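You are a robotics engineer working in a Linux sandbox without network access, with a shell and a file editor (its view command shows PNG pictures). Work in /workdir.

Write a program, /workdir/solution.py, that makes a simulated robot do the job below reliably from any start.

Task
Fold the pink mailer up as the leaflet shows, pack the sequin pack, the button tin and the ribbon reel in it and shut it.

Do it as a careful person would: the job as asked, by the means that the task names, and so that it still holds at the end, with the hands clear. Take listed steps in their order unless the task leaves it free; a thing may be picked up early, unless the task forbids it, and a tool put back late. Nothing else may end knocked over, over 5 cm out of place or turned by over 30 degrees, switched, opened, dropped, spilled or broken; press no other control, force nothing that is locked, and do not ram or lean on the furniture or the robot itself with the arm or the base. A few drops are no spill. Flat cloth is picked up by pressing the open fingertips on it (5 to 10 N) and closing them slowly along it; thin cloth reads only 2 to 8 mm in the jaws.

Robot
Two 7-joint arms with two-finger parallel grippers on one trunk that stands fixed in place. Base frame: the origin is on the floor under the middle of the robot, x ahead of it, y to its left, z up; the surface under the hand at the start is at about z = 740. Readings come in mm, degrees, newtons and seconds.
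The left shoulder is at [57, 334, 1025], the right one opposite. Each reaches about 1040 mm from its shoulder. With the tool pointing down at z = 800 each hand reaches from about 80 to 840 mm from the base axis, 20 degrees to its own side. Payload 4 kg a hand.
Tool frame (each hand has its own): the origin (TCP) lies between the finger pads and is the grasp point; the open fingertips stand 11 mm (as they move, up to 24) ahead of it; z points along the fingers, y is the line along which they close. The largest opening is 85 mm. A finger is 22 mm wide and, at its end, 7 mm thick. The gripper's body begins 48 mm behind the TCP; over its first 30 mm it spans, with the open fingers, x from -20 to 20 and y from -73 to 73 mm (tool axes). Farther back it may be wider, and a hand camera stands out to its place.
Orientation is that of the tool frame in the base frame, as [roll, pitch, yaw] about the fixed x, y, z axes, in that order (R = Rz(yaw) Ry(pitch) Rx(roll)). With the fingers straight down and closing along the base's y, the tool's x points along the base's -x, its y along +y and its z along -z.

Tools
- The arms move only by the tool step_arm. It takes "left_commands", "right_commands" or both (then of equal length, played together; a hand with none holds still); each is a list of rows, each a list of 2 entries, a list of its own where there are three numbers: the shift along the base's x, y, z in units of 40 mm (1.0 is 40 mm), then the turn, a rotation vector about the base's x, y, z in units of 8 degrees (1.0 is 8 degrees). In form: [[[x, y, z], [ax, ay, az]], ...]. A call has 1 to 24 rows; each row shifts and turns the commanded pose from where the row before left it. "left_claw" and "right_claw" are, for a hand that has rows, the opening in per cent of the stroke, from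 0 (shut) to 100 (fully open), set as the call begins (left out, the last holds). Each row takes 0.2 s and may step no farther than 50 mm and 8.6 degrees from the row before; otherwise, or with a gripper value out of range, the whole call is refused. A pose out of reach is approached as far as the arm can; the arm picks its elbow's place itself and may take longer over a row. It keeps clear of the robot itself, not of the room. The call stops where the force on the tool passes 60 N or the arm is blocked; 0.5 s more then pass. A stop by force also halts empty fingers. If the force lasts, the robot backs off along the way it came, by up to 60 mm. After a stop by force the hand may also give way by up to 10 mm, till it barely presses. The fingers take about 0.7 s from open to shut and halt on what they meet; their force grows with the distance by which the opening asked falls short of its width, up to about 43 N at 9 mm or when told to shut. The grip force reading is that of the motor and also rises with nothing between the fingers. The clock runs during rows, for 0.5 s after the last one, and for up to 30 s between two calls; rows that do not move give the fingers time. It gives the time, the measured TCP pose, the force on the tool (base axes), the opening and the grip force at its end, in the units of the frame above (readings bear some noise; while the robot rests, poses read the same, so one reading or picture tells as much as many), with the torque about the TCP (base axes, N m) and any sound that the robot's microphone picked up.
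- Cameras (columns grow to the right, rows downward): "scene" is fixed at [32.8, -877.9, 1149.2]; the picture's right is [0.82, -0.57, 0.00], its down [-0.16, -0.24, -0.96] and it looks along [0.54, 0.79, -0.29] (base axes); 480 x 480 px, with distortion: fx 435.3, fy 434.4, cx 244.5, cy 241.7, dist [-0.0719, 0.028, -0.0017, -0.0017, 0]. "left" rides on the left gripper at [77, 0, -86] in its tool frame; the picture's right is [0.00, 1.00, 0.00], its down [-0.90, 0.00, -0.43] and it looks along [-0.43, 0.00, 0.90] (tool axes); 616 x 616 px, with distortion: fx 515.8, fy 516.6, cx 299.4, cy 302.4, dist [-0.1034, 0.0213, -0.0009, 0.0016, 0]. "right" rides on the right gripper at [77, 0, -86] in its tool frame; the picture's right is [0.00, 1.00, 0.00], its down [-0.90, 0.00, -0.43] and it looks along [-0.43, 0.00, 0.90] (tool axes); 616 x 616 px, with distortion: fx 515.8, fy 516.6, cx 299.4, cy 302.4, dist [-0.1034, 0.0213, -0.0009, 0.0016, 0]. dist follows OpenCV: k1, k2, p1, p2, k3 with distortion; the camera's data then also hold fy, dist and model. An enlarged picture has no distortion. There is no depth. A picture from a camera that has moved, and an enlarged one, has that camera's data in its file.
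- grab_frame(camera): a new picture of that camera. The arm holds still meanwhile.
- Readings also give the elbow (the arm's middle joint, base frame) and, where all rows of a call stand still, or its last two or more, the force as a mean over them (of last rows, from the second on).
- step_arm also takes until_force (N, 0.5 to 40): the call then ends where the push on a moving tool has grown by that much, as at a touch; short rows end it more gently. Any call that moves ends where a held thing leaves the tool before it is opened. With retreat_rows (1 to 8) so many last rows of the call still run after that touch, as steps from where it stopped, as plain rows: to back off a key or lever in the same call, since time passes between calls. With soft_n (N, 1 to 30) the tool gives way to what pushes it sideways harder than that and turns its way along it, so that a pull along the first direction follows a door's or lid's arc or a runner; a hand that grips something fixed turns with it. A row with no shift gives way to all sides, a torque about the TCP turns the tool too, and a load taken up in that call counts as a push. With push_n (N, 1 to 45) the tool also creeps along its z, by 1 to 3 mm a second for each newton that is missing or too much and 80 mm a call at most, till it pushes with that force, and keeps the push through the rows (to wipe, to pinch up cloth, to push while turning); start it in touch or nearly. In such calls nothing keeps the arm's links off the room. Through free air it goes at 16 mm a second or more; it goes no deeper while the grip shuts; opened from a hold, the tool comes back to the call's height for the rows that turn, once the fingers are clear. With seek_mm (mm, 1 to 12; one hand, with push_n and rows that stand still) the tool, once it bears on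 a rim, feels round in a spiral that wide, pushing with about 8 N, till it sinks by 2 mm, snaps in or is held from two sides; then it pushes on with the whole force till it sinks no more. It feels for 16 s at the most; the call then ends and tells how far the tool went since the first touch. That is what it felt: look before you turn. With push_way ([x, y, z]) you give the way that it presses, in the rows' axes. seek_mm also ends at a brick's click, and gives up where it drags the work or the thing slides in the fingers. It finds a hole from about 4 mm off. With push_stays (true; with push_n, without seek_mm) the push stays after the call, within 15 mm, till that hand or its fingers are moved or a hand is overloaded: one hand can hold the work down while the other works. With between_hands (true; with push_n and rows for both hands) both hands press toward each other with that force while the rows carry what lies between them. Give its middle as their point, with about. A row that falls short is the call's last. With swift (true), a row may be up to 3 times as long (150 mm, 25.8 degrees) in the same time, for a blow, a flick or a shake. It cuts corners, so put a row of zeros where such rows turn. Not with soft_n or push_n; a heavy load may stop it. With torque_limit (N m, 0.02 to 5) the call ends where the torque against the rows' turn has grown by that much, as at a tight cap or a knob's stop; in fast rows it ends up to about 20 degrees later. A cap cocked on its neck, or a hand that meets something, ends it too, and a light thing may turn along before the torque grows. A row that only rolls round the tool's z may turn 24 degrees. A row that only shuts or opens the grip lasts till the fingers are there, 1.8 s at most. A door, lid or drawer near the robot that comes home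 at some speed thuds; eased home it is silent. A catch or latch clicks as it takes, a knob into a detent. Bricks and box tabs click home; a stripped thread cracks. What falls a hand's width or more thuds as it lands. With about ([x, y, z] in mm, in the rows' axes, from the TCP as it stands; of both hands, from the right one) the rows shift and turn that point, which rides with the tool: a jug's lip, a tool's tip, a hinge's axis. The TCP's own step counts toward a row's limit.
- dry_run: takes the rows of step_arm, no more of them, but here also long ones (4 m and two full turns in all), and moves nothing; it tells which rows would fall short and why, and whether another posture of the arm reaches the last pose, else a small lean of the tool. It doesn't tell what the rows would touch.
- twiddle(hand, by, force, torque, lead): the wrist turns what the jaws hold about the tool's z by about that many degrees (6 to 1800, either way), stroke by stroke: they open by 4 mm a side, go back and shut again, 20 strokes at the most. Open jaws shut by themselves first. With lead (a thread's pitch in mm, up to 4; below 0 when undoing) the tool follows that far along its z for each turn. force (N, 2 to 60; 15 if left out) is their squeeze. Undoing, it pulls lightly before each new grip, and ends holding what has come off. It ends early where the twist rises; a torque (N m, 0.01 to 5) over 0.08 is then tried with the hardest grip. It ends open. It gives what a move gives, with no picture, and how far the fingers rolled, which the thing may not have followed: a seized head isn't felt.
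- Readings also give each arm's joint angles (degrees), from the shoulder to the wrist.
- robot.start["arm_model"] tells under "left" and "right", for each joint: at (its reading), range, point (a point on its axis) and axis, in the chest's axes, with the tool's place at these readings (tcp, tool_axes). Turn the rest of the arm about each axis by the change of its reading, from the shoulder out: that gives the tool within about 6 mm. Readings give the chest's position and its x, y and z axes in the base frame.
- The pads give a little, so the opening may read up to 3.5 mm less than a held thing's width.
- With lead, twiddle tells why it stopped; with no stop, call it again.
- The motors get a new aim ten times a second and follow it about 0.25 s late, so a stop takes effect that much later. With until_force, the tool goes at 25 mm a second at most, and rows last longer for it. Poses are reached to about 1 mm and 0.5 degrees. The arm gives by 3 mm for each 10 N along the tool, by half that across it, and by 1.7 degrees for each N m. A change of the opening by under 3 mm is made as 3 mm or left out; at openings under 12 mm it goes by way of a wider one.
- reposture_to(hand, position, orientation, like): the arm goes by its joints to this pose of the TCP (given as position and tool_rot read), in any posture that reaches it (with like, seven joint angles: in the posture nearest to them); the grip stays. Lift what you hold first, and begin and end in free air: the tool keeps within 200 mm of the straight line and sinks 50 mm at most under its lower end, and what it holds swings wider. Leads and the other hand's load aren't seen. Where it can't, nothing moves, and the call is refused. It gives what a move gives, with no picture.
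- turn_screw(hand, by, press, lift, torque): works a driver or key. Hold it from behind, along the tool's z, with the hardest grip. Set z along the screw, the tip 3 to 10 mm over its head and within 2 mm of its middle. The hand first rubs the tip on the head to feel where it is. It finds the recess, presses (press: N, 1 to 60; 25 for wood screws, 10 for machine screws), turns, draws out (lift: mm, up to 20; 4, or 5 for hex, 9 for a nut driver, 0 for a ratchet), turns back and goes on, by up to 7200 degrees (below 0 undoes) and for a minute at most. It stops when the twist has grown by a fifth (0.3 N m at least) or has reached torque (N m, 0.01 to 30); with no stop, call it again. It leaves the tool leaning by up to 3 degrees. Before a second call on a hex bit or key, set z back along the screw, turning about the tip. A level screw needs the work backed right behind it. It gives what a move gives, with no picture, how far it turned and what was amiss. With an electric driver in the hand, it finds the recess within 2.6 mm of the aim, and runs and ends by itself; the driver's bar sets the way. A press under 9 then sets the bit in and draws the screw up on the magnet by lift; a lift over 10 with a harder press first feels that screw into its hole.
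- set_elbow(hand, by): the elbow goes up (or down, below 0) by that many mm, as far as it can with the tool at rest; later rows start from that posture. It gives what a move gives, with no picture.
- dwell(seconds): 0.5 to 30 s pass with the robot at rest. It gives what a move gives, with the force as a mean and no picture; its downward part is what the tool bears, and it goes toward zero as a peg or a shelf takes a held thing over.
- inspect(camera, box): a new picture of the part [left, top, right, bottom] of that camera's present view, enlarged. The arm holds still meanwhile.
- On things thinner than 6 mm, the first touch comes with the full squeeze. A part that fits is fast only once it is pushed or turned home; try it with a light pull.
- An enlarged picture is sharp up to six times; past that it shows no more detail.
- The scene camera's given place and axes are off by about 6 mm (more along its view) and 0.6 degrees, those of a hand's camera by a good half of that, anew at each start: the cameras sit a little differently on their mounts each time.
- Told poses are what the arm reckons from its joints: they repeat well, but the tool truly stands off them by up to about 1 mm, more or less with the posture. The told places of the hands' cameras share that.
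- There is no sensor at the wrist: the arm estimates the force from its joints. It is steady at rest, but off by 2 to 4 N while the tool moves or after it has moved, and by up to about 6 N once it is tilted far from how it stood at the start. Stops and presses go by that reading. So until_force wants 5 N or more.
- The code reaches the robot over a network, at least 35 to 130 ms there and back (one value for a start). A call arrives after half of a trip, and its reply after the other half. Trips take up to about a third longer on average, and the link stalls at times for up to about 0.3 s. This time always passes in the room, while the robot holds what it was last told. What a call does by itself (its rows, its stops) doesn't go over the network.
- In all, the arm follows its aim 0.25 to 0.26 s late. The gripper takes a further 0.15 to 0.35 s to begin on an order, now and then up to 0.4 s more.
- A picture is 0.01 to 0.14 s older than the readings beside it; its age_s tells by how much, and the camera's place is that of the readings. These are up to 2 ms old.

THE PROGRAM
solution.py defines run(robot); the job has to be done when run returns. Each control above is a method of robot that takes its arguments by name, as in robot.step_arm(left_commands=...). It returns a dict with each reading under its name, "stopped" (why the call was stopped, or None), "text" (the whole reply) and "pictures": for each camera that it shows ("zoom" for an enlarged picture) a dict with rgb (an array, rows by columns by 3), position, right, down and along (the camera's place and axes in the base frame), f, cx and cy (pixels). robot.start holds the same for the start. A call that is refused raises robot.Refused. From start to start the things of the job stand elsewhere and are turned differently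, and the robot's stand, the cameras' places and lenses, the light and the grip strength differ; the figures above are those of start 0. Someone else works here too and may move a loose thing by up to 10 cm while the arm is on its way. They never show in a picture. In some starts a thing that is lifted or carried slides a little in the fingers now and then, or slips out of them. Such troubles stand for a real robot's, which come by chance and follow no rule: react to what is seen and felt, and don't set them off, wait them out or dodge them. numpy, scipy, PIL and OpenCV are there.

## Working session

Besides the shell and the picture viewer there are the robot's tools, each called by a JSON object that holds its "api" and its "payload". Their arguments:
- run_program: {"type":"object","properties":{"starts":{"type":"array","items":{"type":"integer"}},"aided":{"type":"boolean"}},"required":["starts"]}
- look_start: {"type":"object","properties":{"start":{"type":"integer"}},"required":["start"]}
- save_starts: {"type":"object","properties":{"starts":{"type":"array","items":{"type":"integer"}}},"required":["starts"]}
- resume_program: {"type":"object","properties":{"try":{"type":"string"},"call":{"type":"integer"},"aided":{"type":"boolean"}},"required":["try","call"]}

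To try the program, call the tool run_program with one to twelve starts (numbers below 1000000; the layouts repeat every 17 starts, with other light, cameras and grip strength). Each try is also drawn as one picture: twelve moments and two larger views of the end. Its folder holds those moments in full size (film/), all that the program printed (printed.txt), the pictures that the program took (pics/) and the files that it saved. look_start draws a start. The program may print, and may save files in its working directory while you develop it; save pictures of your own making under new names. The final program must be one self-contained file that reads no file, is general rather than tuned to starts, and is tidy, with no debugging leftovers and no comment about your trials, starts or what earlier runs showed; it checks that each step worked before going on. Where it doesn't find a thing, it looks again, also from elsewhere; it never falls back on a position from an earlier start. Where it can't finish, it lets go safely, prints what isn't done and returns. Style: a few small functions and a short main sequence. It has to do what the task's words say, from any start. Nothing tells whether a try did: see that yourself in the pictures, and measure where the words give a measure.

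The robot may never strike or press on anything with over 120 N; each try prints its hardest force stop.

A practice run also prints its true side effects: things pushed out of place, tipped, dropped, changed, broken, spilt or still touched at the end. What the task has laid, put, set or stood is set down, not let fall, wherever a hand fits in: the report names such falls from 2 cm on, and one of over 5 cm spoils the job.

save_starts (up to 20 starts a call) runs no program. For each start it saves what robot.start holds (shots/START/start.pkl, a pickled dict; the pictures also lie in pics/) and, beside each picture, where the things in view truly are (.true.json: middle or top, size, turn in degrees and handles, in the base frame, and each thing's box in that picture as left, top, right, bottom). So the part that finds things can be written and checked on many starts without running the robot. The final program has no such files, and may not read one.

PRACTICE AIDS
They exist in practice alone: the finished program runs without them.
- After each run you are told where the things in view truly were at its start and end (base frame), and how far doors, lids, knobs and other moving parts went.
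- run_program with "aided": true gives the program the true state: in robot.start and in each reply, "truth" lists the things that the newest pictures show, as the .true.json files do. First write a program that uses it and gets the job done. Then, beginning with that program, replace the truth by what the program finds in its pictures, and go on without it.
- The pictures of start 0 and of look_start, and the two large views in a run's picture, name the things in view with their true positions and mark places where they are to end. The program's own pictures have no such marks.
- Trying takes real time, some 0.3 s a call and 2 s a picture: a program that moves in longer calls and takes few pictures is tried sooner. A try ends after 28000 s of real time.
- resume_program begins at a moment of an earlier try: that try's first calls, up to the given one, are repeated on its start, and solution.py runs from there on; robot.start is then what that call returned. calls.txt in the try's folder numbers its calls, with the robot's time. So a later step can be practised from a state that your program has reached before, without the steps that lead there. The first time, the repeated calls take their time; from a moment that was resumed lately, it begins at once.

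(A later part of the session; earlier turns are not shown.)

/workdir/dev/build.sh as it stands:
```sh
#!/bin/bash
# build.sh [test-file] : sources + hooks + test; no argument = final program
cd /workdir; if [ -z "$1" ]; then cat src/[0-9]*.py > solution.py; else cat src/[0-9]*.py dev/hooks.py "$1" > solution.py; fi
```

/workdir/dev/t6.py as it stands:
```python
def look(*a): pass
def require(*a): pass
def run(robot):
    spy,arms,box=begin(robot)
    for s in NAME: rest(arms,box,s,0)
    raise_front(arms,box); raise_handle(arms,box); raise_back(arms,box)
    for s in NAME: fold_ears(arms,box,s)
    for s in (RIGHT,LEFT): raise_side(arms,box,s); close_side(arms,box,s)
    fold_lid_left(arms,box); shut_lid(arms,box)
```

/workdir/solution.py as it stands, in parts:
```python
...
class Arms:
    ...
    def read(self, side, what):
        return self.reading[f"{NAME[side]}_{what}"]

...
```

```bash
cd /workdir; cat dev/hooks.py; ls dev runs | head -120
```

```text
# ================= dev hooks
LOG=open('log.txt','w')
def log(*a):
    print(*a,file=LOG); LOG.flush()
def fmt(v,d=0): return ",".join(f"{x:.{d}f}" for x in v)
np.set_printoptions(suppress=True,precision=1,linewidth=200)
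TRUE={'front wall':'front','back wall':'back','lid':'lid','tuck flap':'tuck'}
for _n in ('left','right'):
    TRUE.update({f'{_n} wall top':f'{_n} top',f'{_n} inner wall':f'{_n} inner',f'{_n} outer wall':f'{_n} outer',f'{_n} lid wing':f'{_n} wing',f'{_n} front ear':f'{_n} front ear',f'{_n} back ear':f'{_n} back ear'})
def short(n): return {'front':'F','back':'B','lid':'lid','tuck':'tuck'}.get(n) or n[0].upper()+''.join(w[0] for w in n.split()[1:])
class Spy:
    """wraps the robot: logs calls with the truth"""
    def __init__(s,robot):
        s.robot=robot; s.start=robot.start; s.truth={}; s.fresh={}; s.box=None; s.n=0; s.quiet=False; s.last={}; s.note(robot.start); s.scene=robot.start.get('pictures',{}).get('scene'); s.films=set(); s.film=None
    def note(s,r):
        s.fresh={t['name']:t for t in r.get('truth',[])}; s.truth.update(s.fresh)
    def angles(s):
        return {v:s.truth['pink mailer '+k]['now'] for k,v in TRUE.items() if 'pink mailer '+k in s.truth}
    def place(s):
        m=s.truth['pink mailer']; x,y,yaw=*m['centre'][:2],m['yaw']
        P=[];Q=[]
        for k,p in (('left outer wall',(-98.2,0)),('right outer wall',(98.2,0)),('front wall',(0,-59)),('back wall',(0,59))):
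            t=s.fresh.get('pink mailer '+k)
            if t: P.append(p); Q.append(t['pivot'][:2])
        P.append((0,0));Q.append((x,y))
        def res(v): return np.r_[(apply(shift(v[0],v[1])@turn(z=v[2]),np.c_[P,np.zeros(len(P))])[:,:2]-Q).ravel(),(v[2]-yaw)]
        return least_squares(res,[x,y,yaw]).x
    def state(s):
        out=[]
        m=s.fresh.get('pink mailer')
        if m:
            v=(*m['centre'],m['yaw'],m['tilt'])
            if v!=s.last.get('M'): out.append('M'+fmt(v)); s.last['M']=v
        for k,v in TRUE.items():
            t=s.fresh.get('pink mailer '+k)
            if t and abs(t['now']-s.last.get(v,0))>=1: out.append(f"{short(v)}={t['now']:.0f}"); s.last[v]=t['now']
        return ' '.join(out)
    def __getattr__(s,name):
        f=getattr(s.robot,name)
        def call(**kw):
            import sys
            r=f(**kw); s.n+=1; s.note(r); s.reply=r
            fr=sys._getframe(1)
            while fr.f_code.co_name in ('call','lead','carry','move','move_both','wait','grip','settle','<listcomp>'): fr=fr.f_back
            tag=f"{s.n} {fr.f_code.co_name}"
            if 'left_position' in r and name not in('grab_frame','inspect'):
                inv=np.linalg.inv(s.box.pose) if s.box else np.eye(4); hs=[]
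                for h in ('left','right'):
                    F=np.array(r[h+'_force'])
                    key=np.r_[r[h+'_position'],F/3]; moved=np.abs(key-s.last.get(h,key+9)).max()>2
                    if h+'_commands' in kw or kw.get('hand')==h or moved:
                        s.last[h]=key
                        R=Rotation.from_euler('xyz',r[h+'_tool_rot'],degrees=True).as_matrix(); w=r[h+'_gripper_width']
                        hs.append(f"{h[0]}({fmt(apply(inv,r[h+'_position']+R[:,2]*tip_reach(min(max(w,0),85))))}) F{fmt(inv[:3,:3]@F)}"+(f" w{w:.1f}" if h+'_claw' in kw else ''))
                ex=[l[:160] for l in r['text'].split('\n') if not l.startswith(('left_','right_','time','chest','left joints','right joints','stops so far'))]
                st=s.state()
                if not s.quiet or ex or st: log(tag,f"t{r['time']:.0f}",*hs,st,*ex)
                if s.film and s.film(fr.f_code.co_name,s.n): s.zoom()
            return r
        return call
    def save(s):
        import pickle
        pickle.dump(dict(place=s.place(),fresh=s.fresh,angles=s.angles(),pic=s.reply['pictures'],reading={k:v for k,v in s.reply.items() if k not in('pictures','truth')}),open(f'look{s.n:03d}.pkl','wb')); log(s.n,'look',s.state())
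    def zoom(s,P=(0,0,60),half=190):
        p=s.scene or SCENE
        P=apply(s.box.pose,P); q=P-p['position']; z=q@p['along']; c=np.array([p['f']*(q@p['right'])/z+p['cx'],p['f']*(q@p['down'])/z+p['cy']])
        h=max(half*p['f']/z,40); c=np.clip(c,h,480-h)
        s.note(s.robot.inspect(camera='scene',box=[int(c[0]-h),int(c[1]-h),int(c[0]+h),int(c[1]+h)])); s.n+=1
        st=s.state()
        if st: log(s.n,'zoom',st)
def true_look(arms,box,side=None,*a,**k):
    spy=arms.robot
    if not spy.truth: return
    if side: spy.grab_frame(camera=NAME[side]); spy.save()
    box.place[:]=spy.place(); box.angles.update(spy.angles())
def begin(robot,state=None):
    import pickle,os
    global SCENE
    spy=Spy(robot)
    s=int(os.getcwd().split('start')[-1]) if 'start' in os.getcwd() else 15
    if spy.scene is None:
        SCENE=pickle.load(open(f'/workdir/shots/{s%17}/start.pkl','rb'))['pictures']['scene']
    arms=Arms(spy)
    for sd in NAME:
        fz=arms.read(sd,'force')[2]
        if fz>15: arms.goal[sd]=shift(z=-18)@arms.goal[sd]
    box=Mailer(*(spy.place() if 'pink mailer' in spy.truth else getattr(robot,'place',(530,0,-90)))); spy.box=box
    return spy,arms,box
real_look=look
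dev:
a.png
all_scene.png
b.png
build.sh
chk.py
fake.py
geo.py
hooks.py
layouts.png
layouts.py
leaf.py
lib0.py
mounts.pkl
offline.py
plan.py
replay.py
sheet.py
swivel.py
t1.py
t2.py
t3.py
t4.py
t5.py
t6.py
t7.py
t8.py
util.py
vt1.py
vt2.py
vt3.py
vt4.py
vt5.py
vt6.py

runs:
002_start0
003_start0
004_start15
005_start15
006_start15
007_start15
008_start15
009_start15
010_start15
011_start15
012_start15
013_start15
014_start0
014_start11
014_start15
015_start15
016_start15
017_start15
018_start15
019_start15
020_start15
021_start15
022_start15
023_start15
024_start15
025_start15
026_start15
027_start0
027_start1
027_start11
027_start12
027_start13
027_start15
027_start4
027_start5
027_start7
027_start8
028_start1
028_start15
028_start4
028_start8
029_start15
030_start0
030_start10
030_start2
030_start3
030_start6
030_start9
```

```bash
cd /workdir && dev/build.sh dev/t6.py && timeout 500 python3 dev/leaf.py "[(470,120,-90),(530,80,-90)]" 2>&1 | tail -30; dev/build.sh dev/t8.py; python3 -c "import ast;ast.parse(open('solution.py').read())"; nproc
```

```text
== (470, 120, -90) time 480
   pry:rfast=29 roll_side:rj7=4 rest:lfast=25 roll_side:lj7=0 pin_wall:lj7=3 ease_off:lj7=7 rest:lj7=2
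   0:12(sweep_ear) 3:52(sweep_ear) 6:25(sweep_ear)
== (530, 80, -90) time 482
   pry:rfast=29 roll_side:rj7=1 roll_side:lj7=1 pin_wall:lj7=5 ease_off:lj7=8 rest:lj7=4
   0:-39(sweep_ear) 1:32(rest) 3:-5(sweep_ear) 6:-31(sweep_ear) 8:23(sweep_ear) 9:29(rest) 10:13(sweep_ear) 11:9(sweep_ear) 12:17(sweep_ear) 14:20(pin) 15:46(sweep_ear) 16:44(sweep_ear)
2
```

{"api": "run_program", "payload": {"starts": [0,3,6,9,10,5], "aided": true}}

```text
start 0: the program ran to its end; ended at 693 s after 369 calls; force stops 1, the hardest at 60 N; side effects: none; picture: runs/031_start0/film.png
truly, at the start (base frame, mm): pink mailer middle [502.0, 138.0, 741.0], turned -97.0 degrees; sequin pack middle [353.0, 312.0, 748.0], turned 96.0 degrees; pink mailer inside top [506.0, 138.0, 743.0], turned -97.0 degrees; button tin middle [445.0, -260.0, 748.0], turned -128.0 degrees; ribbon reel middle [389.0, -141.0, 748.0], turned -46.0 degrees; pink mailer left wall top middle [522.0, 302.0, 741.0], turned to 0.0 degrees (shut 90.0, open 0.0); pink mailer left inner wall middle [526.0, 336.0, 741.0], turned to 0.0 degrees (shut 90.0, open 0.0); pink mailer left outer wall middle [518.0, 267.0, 741.0], turned to -0.0 degrees (shut 90.0, open 0.0); pink mailer left front ear middle [428.0, 269.0, 741.0], turned to -0.0 degrees (shut 90.0, open 0.0); pink mailer left back ear middle [605.0, 248.0, 741.0], turned to 0.0 degrees (shut 90.0, open 0.0); pink mailer right inner wall middle [478.0, -60.0, 741.0], turned to 0.0 degrees (shut 90.0, open 0.0); pink mailer right wall top middle [482.0, -26.0, 741.0], turned to 0.0 degrees (shut 90.0, open 0.0); pink mailer front wall middle [413.0, 149.0, 741.0], turned to 0.0 degrees (shut 90.0, open 0.0); pink mailer left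 lid wing middle [694.0, 226.0, 741.0], turned to 0.0 degrees (shut 90.0, open 0.0); pink mailer back wall middle [592.0, 127.0, 741.0], turned to -0.0 degrees (shut 90.0, open 0.0); pink mailer right outer wall middle [487.0, 9.0, 741.0], turned to -0.0 degrees (shut 90.0, open 0.0)
truly, at the end (base frame, mm): pink mailer right wall top middle [464.0, 65.0, 804.0], turned to 91.0 degrees (shut 90.0, open 0.0); pink mailer left wall top middle [485.0, 255.0, 804.0], turned to 94.9 degrees (shut 90.0, open 0.0); pink mailer right lid wing middle [465.0, 73.0, 780.0], turned to 89.0 degrees (shut 90.0, open 0.0); pink mailer right outer wall middle [464.0, 62.0, 773.0], turned to 89.6 degrees (shut 90.0, open 0.0); pink mailer right inner wall middle [465.0, 69.0, 773.0], turned to 88.4 degrees (shut 90.0, open 0.0); pink mailer left lid wing middle [484.0, 247.0, 780.0], turned to 87.9 degrees (shut 90.0, open 0.0); pink mailer left outer wall middle [485.0, 258.0, 773.0], turned to 89.6 degrees (shut 90.0, open 0.0); pink mailer left inner wall middle [485.0, 251.0, 773.0], turned to 85.5 degrees (shut 90.0, open 0.0); pink mailer lid middle [475.0, 160.0, 803.0], turned to 90.1 degrees (shut 90.0, open 0.0); pink mailer back wall middle [533.0, 154.0, 773.0], turned to 91.1 degrees (shut 90.0, open 0.0); pink mailer tuck flap middle [419.0, 166.0, 774.0], turned to 89.5 degrees (shut 90.0, open 0.0); pink mailer front wall middle [416.0, 166.0, 773.0], turned to 89.2 degrees (shut 90.0, open 0.0); leaflet middle [679.0, -352.0, 873.0], turned -82.0 degrees
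truly, parts that move: pink mailer left wall top turns from 90 (shut) to 0 (open) degrees: 0 at the start, 0 to 98.9 on the way, 94.9 at the end; pink mailer left inner wall turns from 90 (shut) to 0 (open) degrees: 0 at the start, 0 to 109 on the way, 85.5 at the end; pink mailer left outer wall turns from 90 (shut) to 0 (open) degrees: -0 at the start, -0 to 90.4 on the way, 89.6 at the end; pink mailer left front ear turns from 90 (shut) to 0 (open) degrees: -0 at the start, -20.9 to 141.2 on the way, 89.5 at the end; pink mailer left back ear turns from 90 (shut) to 0 (open) degrees: 0 at the start, -15.7 to 138.2 on the way, 89.5 at the end; pink mailer right inner wall turns from 90 (shut) to 0 (open) degrees: 0 at the start, 0 to 110.1 on the way, 88.4 at the end; pink mailer right wall top turns from 90 (shut) to 0 (open) degrees: 0 at the start, -0.1 to 94.6 on the way, 91 at the end; pink mailer front wall turns from 90 (shut) to 0 (open) degrees: 0 at the start, 0 to 144 on the way, 89.2 at the end
The mailer is folded, packed and shut.

start 3: the program ran to its end; ended at 435 s after 229 calls; force stops 1, the hardest at 60 N; side effects: none; picture: runs/031_start3/film.png
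truly, at the start (base frame, mm): pink mailer middle [386.0, 39.0, 741.0], turned -50.0 degrees; sequin pack middle [411.0, 376.0, 748.0], turned -15.0 degrees; pink mailer inside top [389.0, 41.0, 743.0], turned -50.0 degrees; button tin middle [488.0, -383.0, 748.0], turned -92.0 degrees; ribbon reel middle [326.0, -193.0, 748.0], turned 113.0 degrees; pink mailer left lid wing middle [452.0, 239.0, 741.0], turned to 0.0 degrees (shut 90.0, open 0.0); pink mailer right inner wall middle [515.0, -113.0, 741.0], turned to 0.0 degrees (shut 90.0, open 0.0); pink mailer lid middle [523.0, 155.0, 741.0], turned to -0.0 degrees (shut 90.0, open 0.0); leaflet middle [715.0, -311.0, 873.0], turned -92.0 degrees; pink mailer right wall top middle [493.0, -87.0, 741.0], turned to 0.0 degrees (shut 90.0, open 0.0); pink mailer tuck flap middle [588.0, 210.0, 741.0], turned to -0.0 degrees (shut 90.0, open 0.0); pink mailer right front ear middle [397.0, -111.0, 741.0], turned to -0.0 degrees (shut 90.0, open 0.0); pink mailer left back ear middle [376.0, 189.0, 741.0], turned to 0.0 degrees (shut 90.0, open 0.0); pink mailer right outer wall middle [470.0, -60.0, 741.0], turned to -0.0 degrees (shut 90.0, open 0.0); pink mailer back wall middle [455.0, 97.0, 741.0], turned to -0.0 degrees (shut 90.0, open 0.0); pink mailer right lid wing middle [595.0, 71.0, 741.0], turned to 0.0 degrees (shut 90.0, open 0.0)
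truly, at the end (base frame, mm): pink mailer middle [466.0, 121.0, 742.0], turned -88.0 degrees; sequin pack middle [415.0, 445.0, 748.0], turned -45.0 degrees; pink mailer inside top [470.0, 121.0, 743.0], turned -88.0 degrees; button tin middle [488.0, -383.0, 748.0], turned -92.0 degrees; ribbon reel middle [326.0, -193.0, 748.0], turned 113.0 degrees; pink mailer left lid wing middle [516.0, 234.0, 863.0], turned to 4.7 degrees (shut 90.0, open 0.0); pink mailer tuck flap middle [520.0, 124.0, 947.0], turned to 0.1 degrees (shut 90.0, open 0.0); pink mailer lid middle [523.0, 124.0, 862.0], turned to 0.5 degrees (shut 90.0, open 0.0); pink mailer left front ear middle [430.0, 219.0, 771.0], turned to 81.0 degrees (shut 90.0, open 0.0); pink mailer left back ear middle [495.0, 222.0, 771.0], turned to 80.5 degrees (shut 90.0, open 0.0); pink mailer front wall middle [408.0, 119.0, 773.0], turned to 91.0 degrees (shut 90.0, open 0.0); pink mailer left outer wall middle [461.0, 251.0, 741.0], turned to -0.0 degrees (shut 90.0, open 0.0); pink mailer left wall top middle [459.0, 286.0, 741.0], turned to 0.0 degrees (shut 90.0, open 0.0); pink mailer back wall middle [525.0, 124.0, 773.0], turned to 91.0 degrees (shut 90.0, open 0.0); pink mailer left inner wall middle [458.0, 320.0, 742.0], turned to -0.0 degrees (shut 90.0, open 0.0); pink mailer right wall top middle [470.0, 26.0, 805.0], turned to 80.0 degrees (shut 90.0, open 0.0)
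truly, parts that move: pink mailer left lid wing turns from 90 (shut) to 0 (open) degrees: 0 at the start, -11.6 to 101 on the way, 4.7 at the end; pink mailer right inner wall turns from 90 (shut) to 0 (open) degrees: 0 at the start, 0 to 106.5 on the way, 99.2 at the end; pink mailer lid turns from 90 (shut) to 0 (open) degrees: -0 at the start, -0.1 to 3.3 on the way, 0.5 at the end; pink mailer right wall top turns from 90 (shut) to 0 (open) degrees: 0 at the start, -0.5 to 96.9 on the way, 80 at the end; pink mailer tuck flap turns from 90 (shut) to 0 (open) degrees: -0 at the start, -0 to 0.1 on the way, 0.1 at the end; pink mailer right front ear turns from 90 (shut) to 0 (open) degrees: -0 at the start, -22.3 to 141.4 on the way, 89.5 at the end; pink mailer left back ear turns from 90 (shut) to 0 (open) degrees: 0 at the start, -16 to 140.1 on the way, 80.5 at the end; pink mailer right outer wall turns from 90 (shut) to 0 (open) degrees: -0 at the start, -0.6 to 90.4 on the way, 89.6 at the end
Stopped, because the mailer can't be made out. Not done: lock the right wall, raise the left wall, lock the left wall, pack the sequin pack, pack the button tin, pack the ribbon reel, fold the tuck flap and the left wing, shut the lid.

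start 6: the program ran to its end; ended at 492 s after 273 calls; force stops 1, the hardest at 60 N; side effects: none; picture: runs/031_start6/film.png
truly, at the start (base frame, mm): pink mailer middle [458.0, 122.0, 741.0], turned -114.0 degrees; sequin pack middle [465.0, 469.0, 748.0], turned 137.0 degrees; pink mailer inside top [462.0, 120.0, 743.0], turned -114.0 degrees; button tin middle [476.0, -306.0, 748.0], turned -144.0 degrees; ribbon reel middle [294.0, -208.0, 748.0], turned 9.0 degrees; pink mailer left outer wall middle [510.0, 241.0, 741.0], turned to -0.0 degrees (shut 90.0, open 0.0); pink mailer left wall top middle [524.0, 273.0, 741.0], turned to 0.0 degrees (shut 90.0, open 0.0); pink mailer left front ear middle [425.0, 269.0, 741.0], turned to -0.0 degrees (shut 90.0, open 0.0); pink mailer right back ear middle [491.0, -25.0, 741.0], turned to 0.0 degrees (shut 90.0, open 0.0); pink mailer left inner wall middle [538.0, 304.0, 741.0], turned to 0.0 degrees (shut 90.0, open 0.0); pink mailer right inner wall middle [378.0, -61.0, 741.0], turned to 0.0 degrees (shut 90.0, open 0.0); pink mailer right wall top middle [392.0, -29.0, 741.0], turned to 0.0 degrees (shut 90.0, open 0.0); pink mailer left back ear middle [588.0, 197.0, 741.0], turned to 0.0 degrees (shut 90.0, open 0.0); pink mailer right outer wall middle [406.0, 3.0, 741.0], turned to -0.0 degrees (shut 90.0, open 0.0); pink mailer front wall middle [375.0, 158.0, 741.0], turned to 0.0 degrees (shut 90.0, open 0.0); pink mailer right lid wing middle [579.0, -51.0, 741.0], turned to 0.0 degrees (shut 90.0, open 0.0)
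truly, at the end (base frame, mm): pink mailer middle [473.0, 169.0, 741.0], turned -94.0 degrees; sequin pack middle [469.0, 489.0, 748.0], turned 135.0 degrees; pink mailer inside top [477.0, 168.0, 743.0], turned -94.0 degrees; button tin middle [476.0, -306.0, 748.0], turned -144.0 degrees; ribbon reel middle [294.0, -208.0, 748.0], turned 9.0 degrees; pink mailer right lid wing middle [527.0, 54.0, 863.0], turned to -0.5 degrees (shut 90.0, open 0.0); pink mailer tuck flap middle [537.0, 164.0, 947.0], turned to 0.1 degrees (shut 90.0, open 0.0); pink mailer right wall top middle [466.0, 74.0, 804.0], turned to 91.3 degrees (shut 90.0, open 0.0); pink mailer lid middle [534.0, 164.0, 862.0], turned to -1.4 degrees (shut 90.0, open 0.0); pink mailer right inner wall middle [467.0, 77.0, 773.0], turned to 88.1 degrees (shut 90.0, open 0.0); pink mailer right outer wall middle [466.0, 70.0, 773.0], turned to 89.6 degrees (shut 90.0, open 0.0); pink mailer right front ear middle [434.0, 76.0, 772.0], turned to 89.5 degrees (shut 90.0, open 0.0); pink mailer right back ear middle [499.0, 71.0, 772.0], turned to 89.5 degrees (shut 90.0, open 0.0); pink mailer front wall middle [414.0, 172.0, 773.0], turned to 89.4 degrees (shut 90.0, open 0.0); pink mailer back wall middle [532.0, 165.0, 773.0], turned to 89.4 degrees (shut 90.0, open 0.0); pink mailer left lid wing middle [540.0, 275.0, 863.0], turned to 4.8 degrees (shut 90.0, open 0.0)
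truly, parts that move: pink mailer left outer wall turns from 90 (shut) to 0 (open) degrees: -0 at the start, -0 to 90.4 on the way, 89.6 at the end; pink mailer left wall top turns from 90 (shut) to 0 (open) degrees: 0 at the start, -0.4 to 98.6 on the way, 81.7 at the end; pink mailer left front ear turns from 90 (shut) to 0 (open) degrees: -0 at the start, -23.4 to 138.4 on the way, 89.5 at the end; pink mailer right back ear turns from 90 (shut) to 0 (open) degrees: 0 at the start, -15.3 to 141 on the way, 89.5 at the end; pink mailer left inner wall turns from 90 (shut) to 0 (open) degrees: 0 at the start, 0 to 111 on the way, 97.6 at the end; pink mailer right inner wall turns from 90 (shut) to 0 (open) degrees: 0 at the start, 0 to 106.5 on the way, 88.1 at the end; pink mailer right wall top turns from 90 (shut) to 0 (open) degrees: 0 at the start, -0.3 to 96.5 on the way, 91.3 at the end; pink mailer left back ear turns from 90 (shut) to 0 (open) degrees: 0 at the start, -15.3 to 140 on the way, 89.5 at the end
Stopped, because the mailer can't be made out. Not done: lock the left wall, pack the sequin pack, pack the button tin, pack the ribbon reel, fold the tuck flap and the left wing, shut the lid.

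start 9: the program crashed; ended at 539 s after 312 calls; force stops 0; side effects: none; picture: runs/031_start9/film.png
truly, at the start (base frame, mm): pink mailer middle [518.0, 134.0, 742.0], turned -113.0 degrees; sequin pack middle [586.0, 413.0, 748.0], turned 8.0 degrees; pink mailer inside top [522.0, 133.0, 743.0], turned -113.0 degrees; button tin middle [462.0, -208.0, 748.0], turned -126.0 degrees; ribbon reel middle [567.0, -233.0, 748.0], turned 110.0 degrees; pink mailer left front ear middle [483.0, 281.0, 742.0], turned to 0.0 degrees (shut 90.0, open 0.0); pink mailer left outer wall middle [569.0, 254.0, 742.0], turned to 0.0 degrees (shut 90.0, open 0.0); pink mailer front wall middle [435.0, 169.0, 742.0], turned to 0.0 degrees (shut 90.0, open 0.0); pink mailer right inner wall middle [441.0, -49.0, 742.0], turned to 0.0 degrees (shut 90.0, open 0.0); pink mailer left wall top middle [582.0, 286.0, 742.0], turned to 0.0 degrees (shut 90.0, open 0.0); pink mailer right wall top middle [454.0, -18.0, 742.0], turned to 0.0 degrees (shut 90.0, open 0.0); pink mailer left inner wall middle [595.0, 318.0, 742.0], turned to 0.0 degrees (shut 90.0, open 0.0); pink mailer right outer wall middle [468.0, 14.0, 742.0], turned to -0.0 degrees (shut 90.0, open 0.0); pink mailer left back ear middle [647.0, 212.0, 742.0], turned to 0.0 degrees (shut 90.0, open 0.0); pink mailer right back ear middle [554.0, -12.0, 742.0], turned to -0.0 degrees (shut 90.0, open 0.0); pink mailer back wall middle [602.0, 99.0, 742.0], turned to 0.0 degrees (shut 90.0, open 0.0)
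truly, at the end (base frame, mm): pink mailer middle [527.0, 102.0, 741.0], turned -89.0 degrees; sequin pack middle [552.0, 105.0, 751.0], turned -90.0 degrees; pink mailer inside top [531.0, 102.0, 743.0], turned -89.0 degrees; button tin middle [505.0, 158.0, 751.0], turned -98.0 degrees; ribbon reel middle [567.0, -233.0, 748.0], turned 110.0 degrees; pink mailer left lid wing middle [583.0, 213.0, 863.0], turned to 4.3 degrees (shut 90.0, open 0.0); pink mailer right lid wing middle [590.0, -7.0, 863.0], turned to 0.1 degrees (shut 90.0, open 0.0); pink mailer right wall top middle [529.0, 7.0, 804.0], turned to 91.2 degrees (shut 90.0, open 0.0); pink mailer left wall top middle [525.0, 197.0, 805.0], turned to 88.6 degrees (shut 90.0, open 0.0); pink mailer tuck flap middle [587.0, 103.0, 947.0], turned to 0.1 degrees (shut 90.0, open 0.0); pink mailer right outer wall middle [529.0, 3.0, 773.0], turned to 89.6 degrees (shut 90.0, open 0.0); pink mailer left outer wall middle [525.0, 200.0, 773.0], turned to 89.6 degrees (shut 90.0, open 0.0); pink mailer right front ear middle [496.0, 6.0, 772.0], turned to 89.5 degrees (shut 90.0, open 0.0); pink mailer right inner wall middle [529.0, 10.0, 773.0], turned to 88.1 degrees (shut 90.0, open 0.0); pink mailer left inner wall middle [525.0, 193.0, 774.0], turned to 90.8 degrees (shut 90.0, open 0.0); pink mailer left front ear middle [492.0, 196.0, 772.0], turned to 89.5 degrees (shut 90.0, open 0.0)
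truly, parts that move: pink mailer left front ear turns from 90 (shut) to 0 (open) degrees: 0 at the start, -23.6 to 139.1 on the way, 89.5 at the end; pink mailer left outer wall turns from 90 (shut) to 0 (open) degrees: 0 at the start, 0 to 90.4 on the way, 89.6 at the end; pink mailer front wall turns from 90 (shut) to 0 (open) degrees: 0 at the start, 0 to 145 on the way, 89.4 at the end; pink mailer right inner wall turns from 90 (shut) to 0 (open) degrees: 0 at the start, 0 to 109.9 on the way, 88.1 at the end; pink mailer left wall top turns from 90 (shut) to 0 (open) degrees: 0 at the start, -0.4 to 98.5 on the way, 88.6 at the end; pink mailer right wall top turns from 90 (shut) to 0 (open) degrees: 0 at the start, -0.4 to 95.5 on the way, 91.2 at the end; pink mailer left inner wall turns from 90 (shut) to 0 (open) degrees: 0 at the start, 0 to 106.3 on the way, 90.8 at the end; pink mailer right outer wall turns from 90 (shut) to 0 (open) degrees: -0 at the start, -0.2 to 90.4 on the way, 89.6 at the end
Traceback (most recent call last):
  File "solution.py", line 1224, in run
    real_run(spy); log('END',spy.n,round(time.process_time()),'cpu s')
    ~~~~~~~~^^^^^
  File "solution.py", line 1092, in run
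    trouble = insist(arms, box, step)
  File "solution.py", line 1218, in insist
    r=real_insist(arms,box,logged)
  File "solution.py", line 1069, in insist
    return step()
  File "solution.py", line 1216, in logged
    try: return step()
                ~~~~^^
  File "solution.py", line 939, in pack
    if not packed(bench, item):
           ~~~~~~^^^^^^^^^^^^^
  File "solution.py", line 934, in packed
    x, y, _ = apply(np.linalg.inv(bench.box.pose) @ standing(*bench.places[item]), ITEMS[item][1]).T
                                                    ~~~~~~~~^^^^^^^^^^^^^^^^^^^^^
TypeError: <run_path>.standing() argument after * must be an iterable, not NoneType

start 10: the program crashed; ended at 583 s after 326 calls; force stops 1, the hardest at 60 N; side effects: none; picture: runs/031_start10/film.png
truly, at the start (base frame, mm): pink mailer middle [447.0, -32.0, 741.0], turned -57.0 degrees; sequin pack middle [580.0, 270.0, 748.0], turned 122.0 degrees; pink mailer inside top [450.0, -29.0, 743.0], turned -57.0 degrees; button tin middle [343.0, -387.0, 748.0], turned -178.0 degrees; ribbon reel middle [325.0, -310.0, 748.0], turned 119.0 degrees; pink mailer left back ear middle [456.0, 119.0, 741.0], turned to 0.0 degrees (shut 90.0, open 0.0); pink mailer left outer wall middle [376.0, 78.0, 741.0], turned to -0.0 degrees (shut 90.0, open 0.0); pink mailer back wall middle [523.0, 18.0, 741.0], turned to -0.0 degrees (shut 90.0, open 0.0); pink mailer left wall top middle [357.0, 107.0, 741.0], turned to 0.0 degrees (shut 90.0, open 0.0); pink mailer right front ear middle [437.0, -182.0, 741.0], turned to -0.0 degrees (shut 90.0, open 0.0); pink mailer left lid wing middle [538.0, 159.0, 741.0], turned to 0.0 degrees (shut 90.0, open 0.0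); pink mailer right inner wall middle [555.0, -199.0, 741.0], turned to 0.0 degrees (shut 90.0, open 0.0); pink mailer left inner wall middle [338.0, 136.0, 741.0], turned to 0.0 degrees (shut 90.0, open 0.0); pink mailer right wall top middle [536.0, -170.0, 741.0], turned to 0.0 degrees (shut 90.0, open 0.0); leaflet middle [704.0, -387.0, 873.0], turned -97.0 degrees; pink mailer lid middle [597.0, 66.0, 741.0], turned to -0.0 degrees (shut 90.0, open 0.0)
truly, at the end (base frame, mm): pink mailer middle [473.0, 124.0, 741.0], turned -89.0 degrees; sequin pack middle [500.0, 127.0, 751.0], turned 91.0 degrees; pink mailer inside top [477.0, 124.0, 743.0], turned -89.0 degrees; button tin middle [448.0, 180.0, 751.0], turned -62.0 degrees; ribbon reel middle [325.0, -310.0, 748.0], turned 119.0 degrees; pink mailer left lid wing middle [529.0, 236.0, 863.0], turned to 4.7 degrees (shut 90.0, open 0.0); pink mailer right lid wing middle [535.0, 15.0, 863.0], turned to 0.5 degrees (shut 90.0, open 0.0); pink mailer left wall top middle [471.0, 220.0, 805.0], turned to 88.8 degrees (shut 90.0, open 0.0); pink mailer right wall top middle [475.0, 29.0, 804.0], turned to 92.9 degrees (shut 90.0, open 0.0); pink mailer tuck flap middle [534.0, 126.0, 947.0], turned to 0.1 degrees (shut 90.0, open 0.0); pink mailer left outer wall middle [471.0, 223.0, 773.0], turned to 89.6 degrees (shut 90.0, open 0.0); pink mailer right outer wall middle [475.0, 26.0, 773.0], turned to 89.6 degrees (shut 90.0, open 0.0); pink mailer right front ear middle [441.0, 29.0, 772.0], turned to 89.5 degrees (shut 90.0, open 0.0); pink mailer left inner wall middle [471.0, 216.0, 774.0], turned to 90.6 degrees (shut 90.0, open 0.0); pink mailer left front ear middle [438.0, 219.0, 772.0], turned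 to 89.5 degrees (shut 90.0, open 0.0); pink mailer right inner wall middle [474.0, 33.0, 773.0], turned to 86.4 degrees (shut 90.0, open 0.0)
truly, parts that move: pink mailer left back ear turns from 90 (shut) to 0 (open) degrees: 0 at the start, -15 to 139 on the way, 89.5 at the end; pink mailer left outer wall turns from 90 (shut) to 0 (open) degrees: -0 at the start, -0 to 90.4 on the way, 89.6 at the end; pink mailer back wall turns from 90 (shut) to 0 (open) degrees: -0 at the start, -0 to 89.3 on the way, 89.3 at the end; pink mailer left wall top turns from 90 (shut) to 0 (open) degrees: 0 at the start, -0.3 to 98.7 on the way, 88.8 at the end; pink mailer right front ear turns from 90 (shut) to 0 (open) degrees: -0 at the start, -22.4 to 143.3 on the way, 89.5 at the end; pink mailer left lid wing turns from 90 (shut) to 0 (open) degrees: 0 at the start, -11.6 to 100.8 on the way, 4.7 at the end; pink mailer right inner wall turns from 90 (shut) to 0 (open) degrees: 0 at the start, 0 to 104.3 on the way, 86.4 at the end; pink mailer left inner wall turns from 90 (shut) to 0 (open) degrees: 0 at the start, 0 to 106.9 on the way, 90.6 at the end
Traceback (most recent call last):
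  File "solution.py", line 1224, in run
    real_run(spy); log('END',spy.n,round(time.process_time()),'cpu s')
    ~~~~~~~~^^^^^
  File "solution.py", line 1092, in run
    trouble = insist(arms, box, step)
  File "solution.py", line 1218, in insist
    r=real_insist(arms,box,logged)
  File "solution.py", line 1069, in insist
    return step()
  File "solution.py", line 1216, in logged
    try: return step()
                ~~~~^^
  File "solution.py", line 939, in pack
    if not packed(bench, item):
           ~~~~~~^^^^^^^^^^^^^
  File "solution.py", line 934, in packed
    x, y, _ = apply(np.linalg.inv(bench.box.pose) @ standing(*bench.places[item]), ITEMS[item][1]).T
                                                    ~~~~~~~~^^^^^^^^^^^^^^^^^^^^^
TypeError: <run_path>.standing() argument after * must be an iterable, not NoneType

start 5: the program crashed; ended at 552 s after 303 calls; force stops 0; side effects: none; picture: runs/031_start5/film.png
truly, at the start (base frame, mm): pink mailer middle [478.0, -63.0, 741.0], turned -44.0 degrees; sequin pack middle [541.0, 281.0, 748.0], turned -155.0 degrees; pink mailer inside top [481.0, -60.0, 743.0], turned -44.0 degrees; button tin middle [423.0, -355.0, 748.0], turned -60.0 degrees; ribbon reel middle [384.0, -262.0, 748.0], turned 114.0 degrees; pink mailer left lid wing middle [524.0, 143.0, 741.0], turned to 0.0 degrees (shut 90.0, open 0.0); pink mailer left back ear middle [453.0, 85.0, 741.0], turned to 0.0 degrees (shut 90.0, open 0.0); pink mailer lid middle [603.0, 66.0, 741.0], turned to -0.0 degrees (shut 90.0, open 0.0); pink mailer tuck flap middle [662.0, 127.0, 741.0], turned to -0.0 degrees (shut 90.0, open 0.0); pink mailer back wall middle [541.0, 2.0, 741.0], turned to -0.0 degrees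 (shut 90.0, open 0.0); pink mailer left outer wall middle [385.0, 27.0, 741.0], turned to -0.0 degrees (shut 90.0, open 0.0); pink mailer left wall top middle [359.0, 52.0, 741.0], turned to 0.0 degrees (shut 90.0, open 0.0); pink mailer left inner wall middle [335.0, 75.0, 741.0], turned to 0.0 degrees (shut 90.0, open 0.0); pink mailer right front ear middle [503.0, -211.0, 741.0], turned to -0.0 degrees (shut 90.0, open 0.0); pink mailer right lid wing middle [683.0, -10.0, 741.0], turned to 0.0 degrees (shut 90.0, open 0.0); leaflet middle [817.0, -388.0, 873.0], turned -90.0 degrees
truly, at the end (base frame, mm): pink mailer middle [473.0, 118.0, 741.0], turned -87.0 degrees; sequin pack middle [504.0, 117.0, 751.0], turned 93.0 degrees; pink mailer inside top [477.0, 119.0, 743.0], turned -87.0 degrees; button tin middle [449.0, 170.0, 751.0], turned -24.0 degrees; ribbon reel middle [384.0, -262.0, 748.0], turned 114.0 degrees; pink mailer left lid wing middle [525.0, 231.0, 863.0], turned to 5.4 degrees (shut 90.0, open 0.0); pink mailer right lid wing middle [538.0, 11.0, 863.0], turned to 0.2 degrees (shut 90.0, open 0.0); pink mailer left wall top middle [469.0, 213.0, 804.0], turned to 91.3 degrees (shut 90.0, open 0.0); pink mailer right wall top middle [478.0, 23.0, 804.0], turned to 92.5 degrees (shut 90.0, open 0.0); pink mailer tuck flap middle [533.0, 121.0, 947.0], turned to 0.1 degrees (shut 90.0, open 0.0); pink mailer left outer wall middle [468.0, 217.0, 773.0], turned to 89.6 degrees (shut 90.0, open 0.0); pink mailer right outer wall middle [478.0, 20.0, 773.0], turned to 89.6 degrees (shut 90.0, open 0.0); pink mailer left inner wall middle [469.0, 210.0, 773.0], turned to 88.0 degrees (shut 90.0, open 0.0); pink mailer right front ear middle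 [445.0, 22.0, 772.0], turned to 89.5 degrees (shut 90.0, open 0.0); pink mailer left front ear middle [436.0, 212.0, 772.0], turned to 89.5 degrees (shut 90.0, open 0.0); pink mailer left back ear middle [502.0, 215.0, 772.0], turned to 89.5 degrees (shut 90.0, open 0.0)
truly, parts that move: pink mailer left lid wing turns from 90 (shut) to 0 (open) degrees: 0 at the start, -11 to 102.1 on the way, 5.4 at the end; pink mailer left back ear turns from 90 (shut) to 0 (open) degrees: 0 at the start, -13.4 to 139.8 on the way, 89.5 at the end; pink mailer lid turns from 90 (shut) to 0 (open) degrees: -0 at the start, -0.1 to 2.8 on the way, 0.4 at the end; pink mailer tuck flap turns from 90 (shut) to 0 (open) degrees: -0 at the start, -0 to 0.1 on the way, 0.1 at the end; pink mailer back wall turns from 90 (shut) to 0 (open) degrees: -0 at the start, -0 to 89.9 on the way, 89.4 at the end; pink mailer left outer wall turns from 90 (shut) to 0 (open) degrees: -0 at the start, -0 to 90.4 on the way, 89.6 at the end; pink mailer left wall top turns from 90 (shut) to 0 (open) degrees: 0 at the start, -0.4 to 99.2 on the way, 91.3 at the end; pink mailer left inner wall turns from 90 (shut) to 0 (open) degrees: 0 at the start, 0 to 105.5 on the way, 88 at the end
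Traceback (most recent call last):
  File "solution.py", line 1224, in run
    real_run(spy); log('END',spy.n,round(time.process_time()),'cpu s')
    ~~~~~~~~^^^^^
  File "solution.py", line 1092, in run
    trouble = insist(arms, box, step)
  File "solution.py", line 1218, in insist
    r=real_insist(arms,box,logged)
  File "solution.py", line 1069, in insist
    return step()
  File "solution.py", line 1216, in logged
    try: return step()
                ~~~~^^
  File "solution.py", line 939, in pack
    if not packed(bench, item):
           ~~~~~~^^^^^^^^^^^^^
  File "solution.py", line 934, in packed
    x, y, _ = apply(np.linalg.inv(bench.box.pose) @ standing(*bench.places[item]), ITEMS[item][1]).T
                                                    ~~~~~~~~^^^^^^^^^^^^^^^^^^^^^
TypeError: <run_path>.standing() argument after * must be an iterable, not NoneType
```

```bash
cd /workdir; for s in 0 3 6 9 10 5; do echo "== $s"; grep -E "FAILED|ITEMS|END|stopped|Stop" runs/031_start$s/log.txt | cut -c1-260; done
```

```text
== 0
  ITEMS sequin pack:-155,-167/-155,-168,8 y96 t0 button tin:401,-10/402,-8,8 y-128 t0 ribbon reel:291,-78/291,-78,8 y-46 t0
18 set_down t27 l(-332,-141,6) F1,-1,-1  stopped in row 2 (left hand): the force on the tool changed by as much as was asked; the commanded pose now lies on the row's line, as far along as the tool got
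  ITEMS sequin pack:-320,-88/-318,-88,8 y135 t0 button tin:421,-16/422,-14,8 y-128 t0 ribbon reel:305,-75/306,-75,8 y-46 t0
40 pry t62 l(22,39,5) F4,-2,5 r(30,-130,1) F0,0,2 M479,161,741,-92,0 stopped in row 3 (left hand): the force on the tool passed its limit at 60 N (the readings are from after the stop); the commanded pose is now the measured one
FAILED raise_front Failed('a hand has run into something')
191 lock_side t364 l(-92,4,7) F-0,0,1 r(97,-5,11) F0,-3,1 w9.1 M482,163,741,-91,0 Rt=70 Ri=110 stopped in row 2 (right hand): the held thing left the tool; the commanded pose is now the measured one
237 lock_side t450 l(-98,-3,11) F0,0,-4 w9.1 r(91,-6,67) F1,-1,2 M485,167,742,-90,0 Lt=71 Li=109 Rt=91 Ri=89 stopped in row 2 (left hand): the held thing left the tool; the commanded pose is now the measured one
261 set_down t494 l(1,30,8) F1,0,-0 M484,163,741,-90,0 stopped in row 2 (left hand): the force on the tool changed by as much as was asked; the commanded pose now lies on the row's line, as far along as the tool got
  ITEMS sequin pack:-10,26/-3,27,11 y90 t0 button tin:422,-39/423,-37,8 y-128 t0 ribbon reel:305,-94/305,-93,8 y-46 t0
  ITEMS sequin pack:-9,26/-3,27,11 y90 t0 button tin:-54,-18/-54,-18,11 y-133 t0 ribbon reel:305,-94/305,-93,8 y-46 t0
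300 set_down t566 r(21,-19,15) F1,-0,2  stopped in row 2 (right hand): the force on the tool changed by as much as was asked; the commanded pose now lies on the row's line, as far along as the tool go
  ITEMS sequin pack:-9,25/-2,27,11 y90 t0 button tin:-54,-20/-54,-18,11 y-132 t0 ribbon reel:24,-23/22,-19,19 y-48 t19
363 ease_off t685 l(-94,-12,88) F1,-2,-2 M475,160,742,-96,0 stopped in row 2 (left hand): the held thing left the tool; the commanded pose is now the measured one
  ITEMS sequin pack:-17,34/-3,28,11 y84 t0 button tin:-57,-15/-54,-18,12 y-138 t0 ribbon reel:22,-10/22,-18,11 y-51 t0
END 369 19 cpu s
== 3
  ITEMS sequin pack:-241,237/-241,237,8 y-15 t0 button tin:386,-195/387,-195,8 y-92 t0 ribbon reel:137,-196/137,-196,8 y113 t0
17 set_down t25 l(-290,285,5) F1,2,1  stopped in row 2 (left hand): the force on the tool changed by as much as was asked; the commanded pose now lies on the row's line, as far along as the tool got
  ITEMS sequin pack:-326,-38/-326,-38,8 y-45 t0 button tin:503,9/504,10,8 y-92 t0 ribbon reel:309,-146/309,-146,8 y113 t0
175 lock_side t342 l(-93,5,7) F-2,1,2 r(96,-6,11) F-1,-0,1 w9.1 M466,119,742,-88,0 Rt=74 Ri=106 stopped in row 2 (right hand): the held thing left the tool; the commanded pose is now the measured one
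179 lock_side t348 l(-95,5,7) F-2,1,2 r(95,-4,2) F1,-2,2 w30.4 M467,120,741,-87,0 Rt=80 Ri=100 stopped in row 3 (right hand): the force on the tool passed its limit at 60 N (the readings are from after the stop); the commanded pose is now the measured one
FAILED close_side 1 Failed('a hand has run into something')
FAILED close_side 1 Failed("the mailer can't be made out")
FAILED close_side 1 Failed("the mailer can't be made out")
FAILED close_side 1 Failed("the mailer can't be made out")
END 229 22 cpu s
== 6
  ITEMS sequin pack:-320,-131/-319,-134,8 y137 t0 button tin:385,188/386,187,8 y-144 t0 ribbon reel:366,-18/369,-19,8 y9 t0
18 set_down t23 l(-341,-139,7) F-1,1,2  stopped in row 2 (left hand): the force on the tool changed by as much as was asked; the commanded pose now lies on the row's line, as far along as the tool got
  ITEMS sequin pack:-328,-16/-327,-17,8 y135 t0 button tin:467,16/468,16,8 y-144 t0 ribbon reel:373,-167/375,-169,8 y9 t0
226 lock_side t417 l(-95,-5,2) F1,0,2 w29.1 r(92,-5,65) F-1,-0,3 Li=98 stopped in row 2 (left hand): the force on the tool passed its limit at 60 N (the readings are from after the stop); the commanded pose is now the measured one
FAILED close_side -1 Failed('a hand has run into something')
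FAILED close_side -1 Failed("the mailer can't be made out")
FAILED close_side -1 Failed("the mailer can't be made out")
FAILED close_side -1 Failed("the mailer can't be made out")
END 273 22 cpu s
== 9
  ITEMS sequin pack:-284,-44/-282,-46,8 y8 t0 button tin:336,81/339,81,8 y-126 t0 ribbon reel:319,186/321,188,8 y110 t0
18 set_down t24 l(-303,-51,4) F-1,1,2  stopped in row 2 (left hand): the force on the tool changed by as much as was asked; the commanded pose now lies on the row's line, as far along as the tool got
28 set_down t38 r(361,83,4) F3,2,3  stopped in row 2 (right hand): the force on the tool changed by as much as was asked; the commanded pose now lies on the row's line, as far along as the tool go
  ITEMS sequin pack:-344,65/-343,62,8 y-45 t0 button tin:324,-53/323,-53,8 y-151 t0 ribbon reel:322,58/324,59,8 y110 t0
232 lock_side t428 l(-97,-4,11) F0,-0,4 w9.2 r(91,-5,66) F1,0,-1 M527,104,742,-89,0 Lt=74 Li=106 Rt=91 Ri=89 stopped in row 2 (left hand): the held thing left the tool; the commanded pose is now the measured one
256 set_down t471 l(-0,29,8) F0,0,1  stopped in row 2 (left hand): the force on the tool changed by as much as was asked; the commanded pose now lies on the row's line, as far along as the tool got
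  ITEMS sequin pack:-7,25/-1,24,11 y-89 t0 button tin:331,-80/330,-80,8 y-151 t0 ribbon reel:335,31/337,32,8 y110 t0
FAILED pack button tin Failed("the button tin can't be found")
FAILED pack button tin TypeError('<run_path>.standing() argument after * must be an iterable, not NoneType')
== 10
  ITEMS sequin pack:-179,276/-180,276,8 y122 t0 button tin:242,-280/244,-280,8 y-178 t0 ribbon reel:167,-252/169,-253,8 y119 t0
  ITEMS sequin pack:-276,167/-276,167,8 y135 t0 button tin:504,-139/504,-138,8 y-178 t0 ribbon reel:424,-154/427,-154,8 y119 t0
148 raise_side t288 l(-11,-2,4) F-1,0,5 r(128,0,53) F2,-1,0 M474,124,741,-87,0 F=81 B=77 Rt=-0 Ri=1 Ro=69 Rfe=85 Rbe=83 stopped in row 14 (right hand): the force on the tool passed its limit at 60 N (the readings are from after the stop); the commanded pose is
FAILED raise_side 1 Failed('a hand has run into something')
269 set_down t510 l(-1,30,8) F2,0,1  stopped in row 2 (left hand): the force on the tool changed by as much as was asked; the commanded pose now lies on the row's line, as far along as the tool got
  ITEMS sequin pack:-9,27/-2,27,11 y91 t0 button tin:508,-143/509,-142,8 y-178 t0 ribbon reel:428,-158/431,-158,8 y119 t0
FAILED pack button tin Failed("the button tin can't be found")
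FAILED pack button tin TypeError('<run_path>.standing() argument after * must be an iterable, not NoneType')
== 5
  ITEMS sequin pack:-192,290/-195,291,8 y-155 t0 button tin:163,-248/163,-248,8 y-60 t0 ribbon reel:71,-208/70,-208,8 y114 t0
  ITEMS sequin pack:-288,151/-290,153,8 y135 t0 button tin:472,-55/472,-55,8 y-60 t0 ribbon reel:378,-91/378,-92,8 y114 t0
247 set_down t483 l(-0,30,9) F0,0,-0  stopped in row 2 (left hand): the force on the tool changed by as much as was asked; the commanded pose now lies on the row's line, as far along as the tool got
  ITEMS sequin pack:9,31/1,30,11 y93 t0 button tin:468,-76/468,-76,8 y-60 t0 ribbon reel:372,-109/373,-110,8 y114 t0
FAILED pack button tin Failed("the button tin can't be found")
FAILED pack button tin TypeError('<run_path>.standing() argument after * must be an iterable, not NoneType')
```

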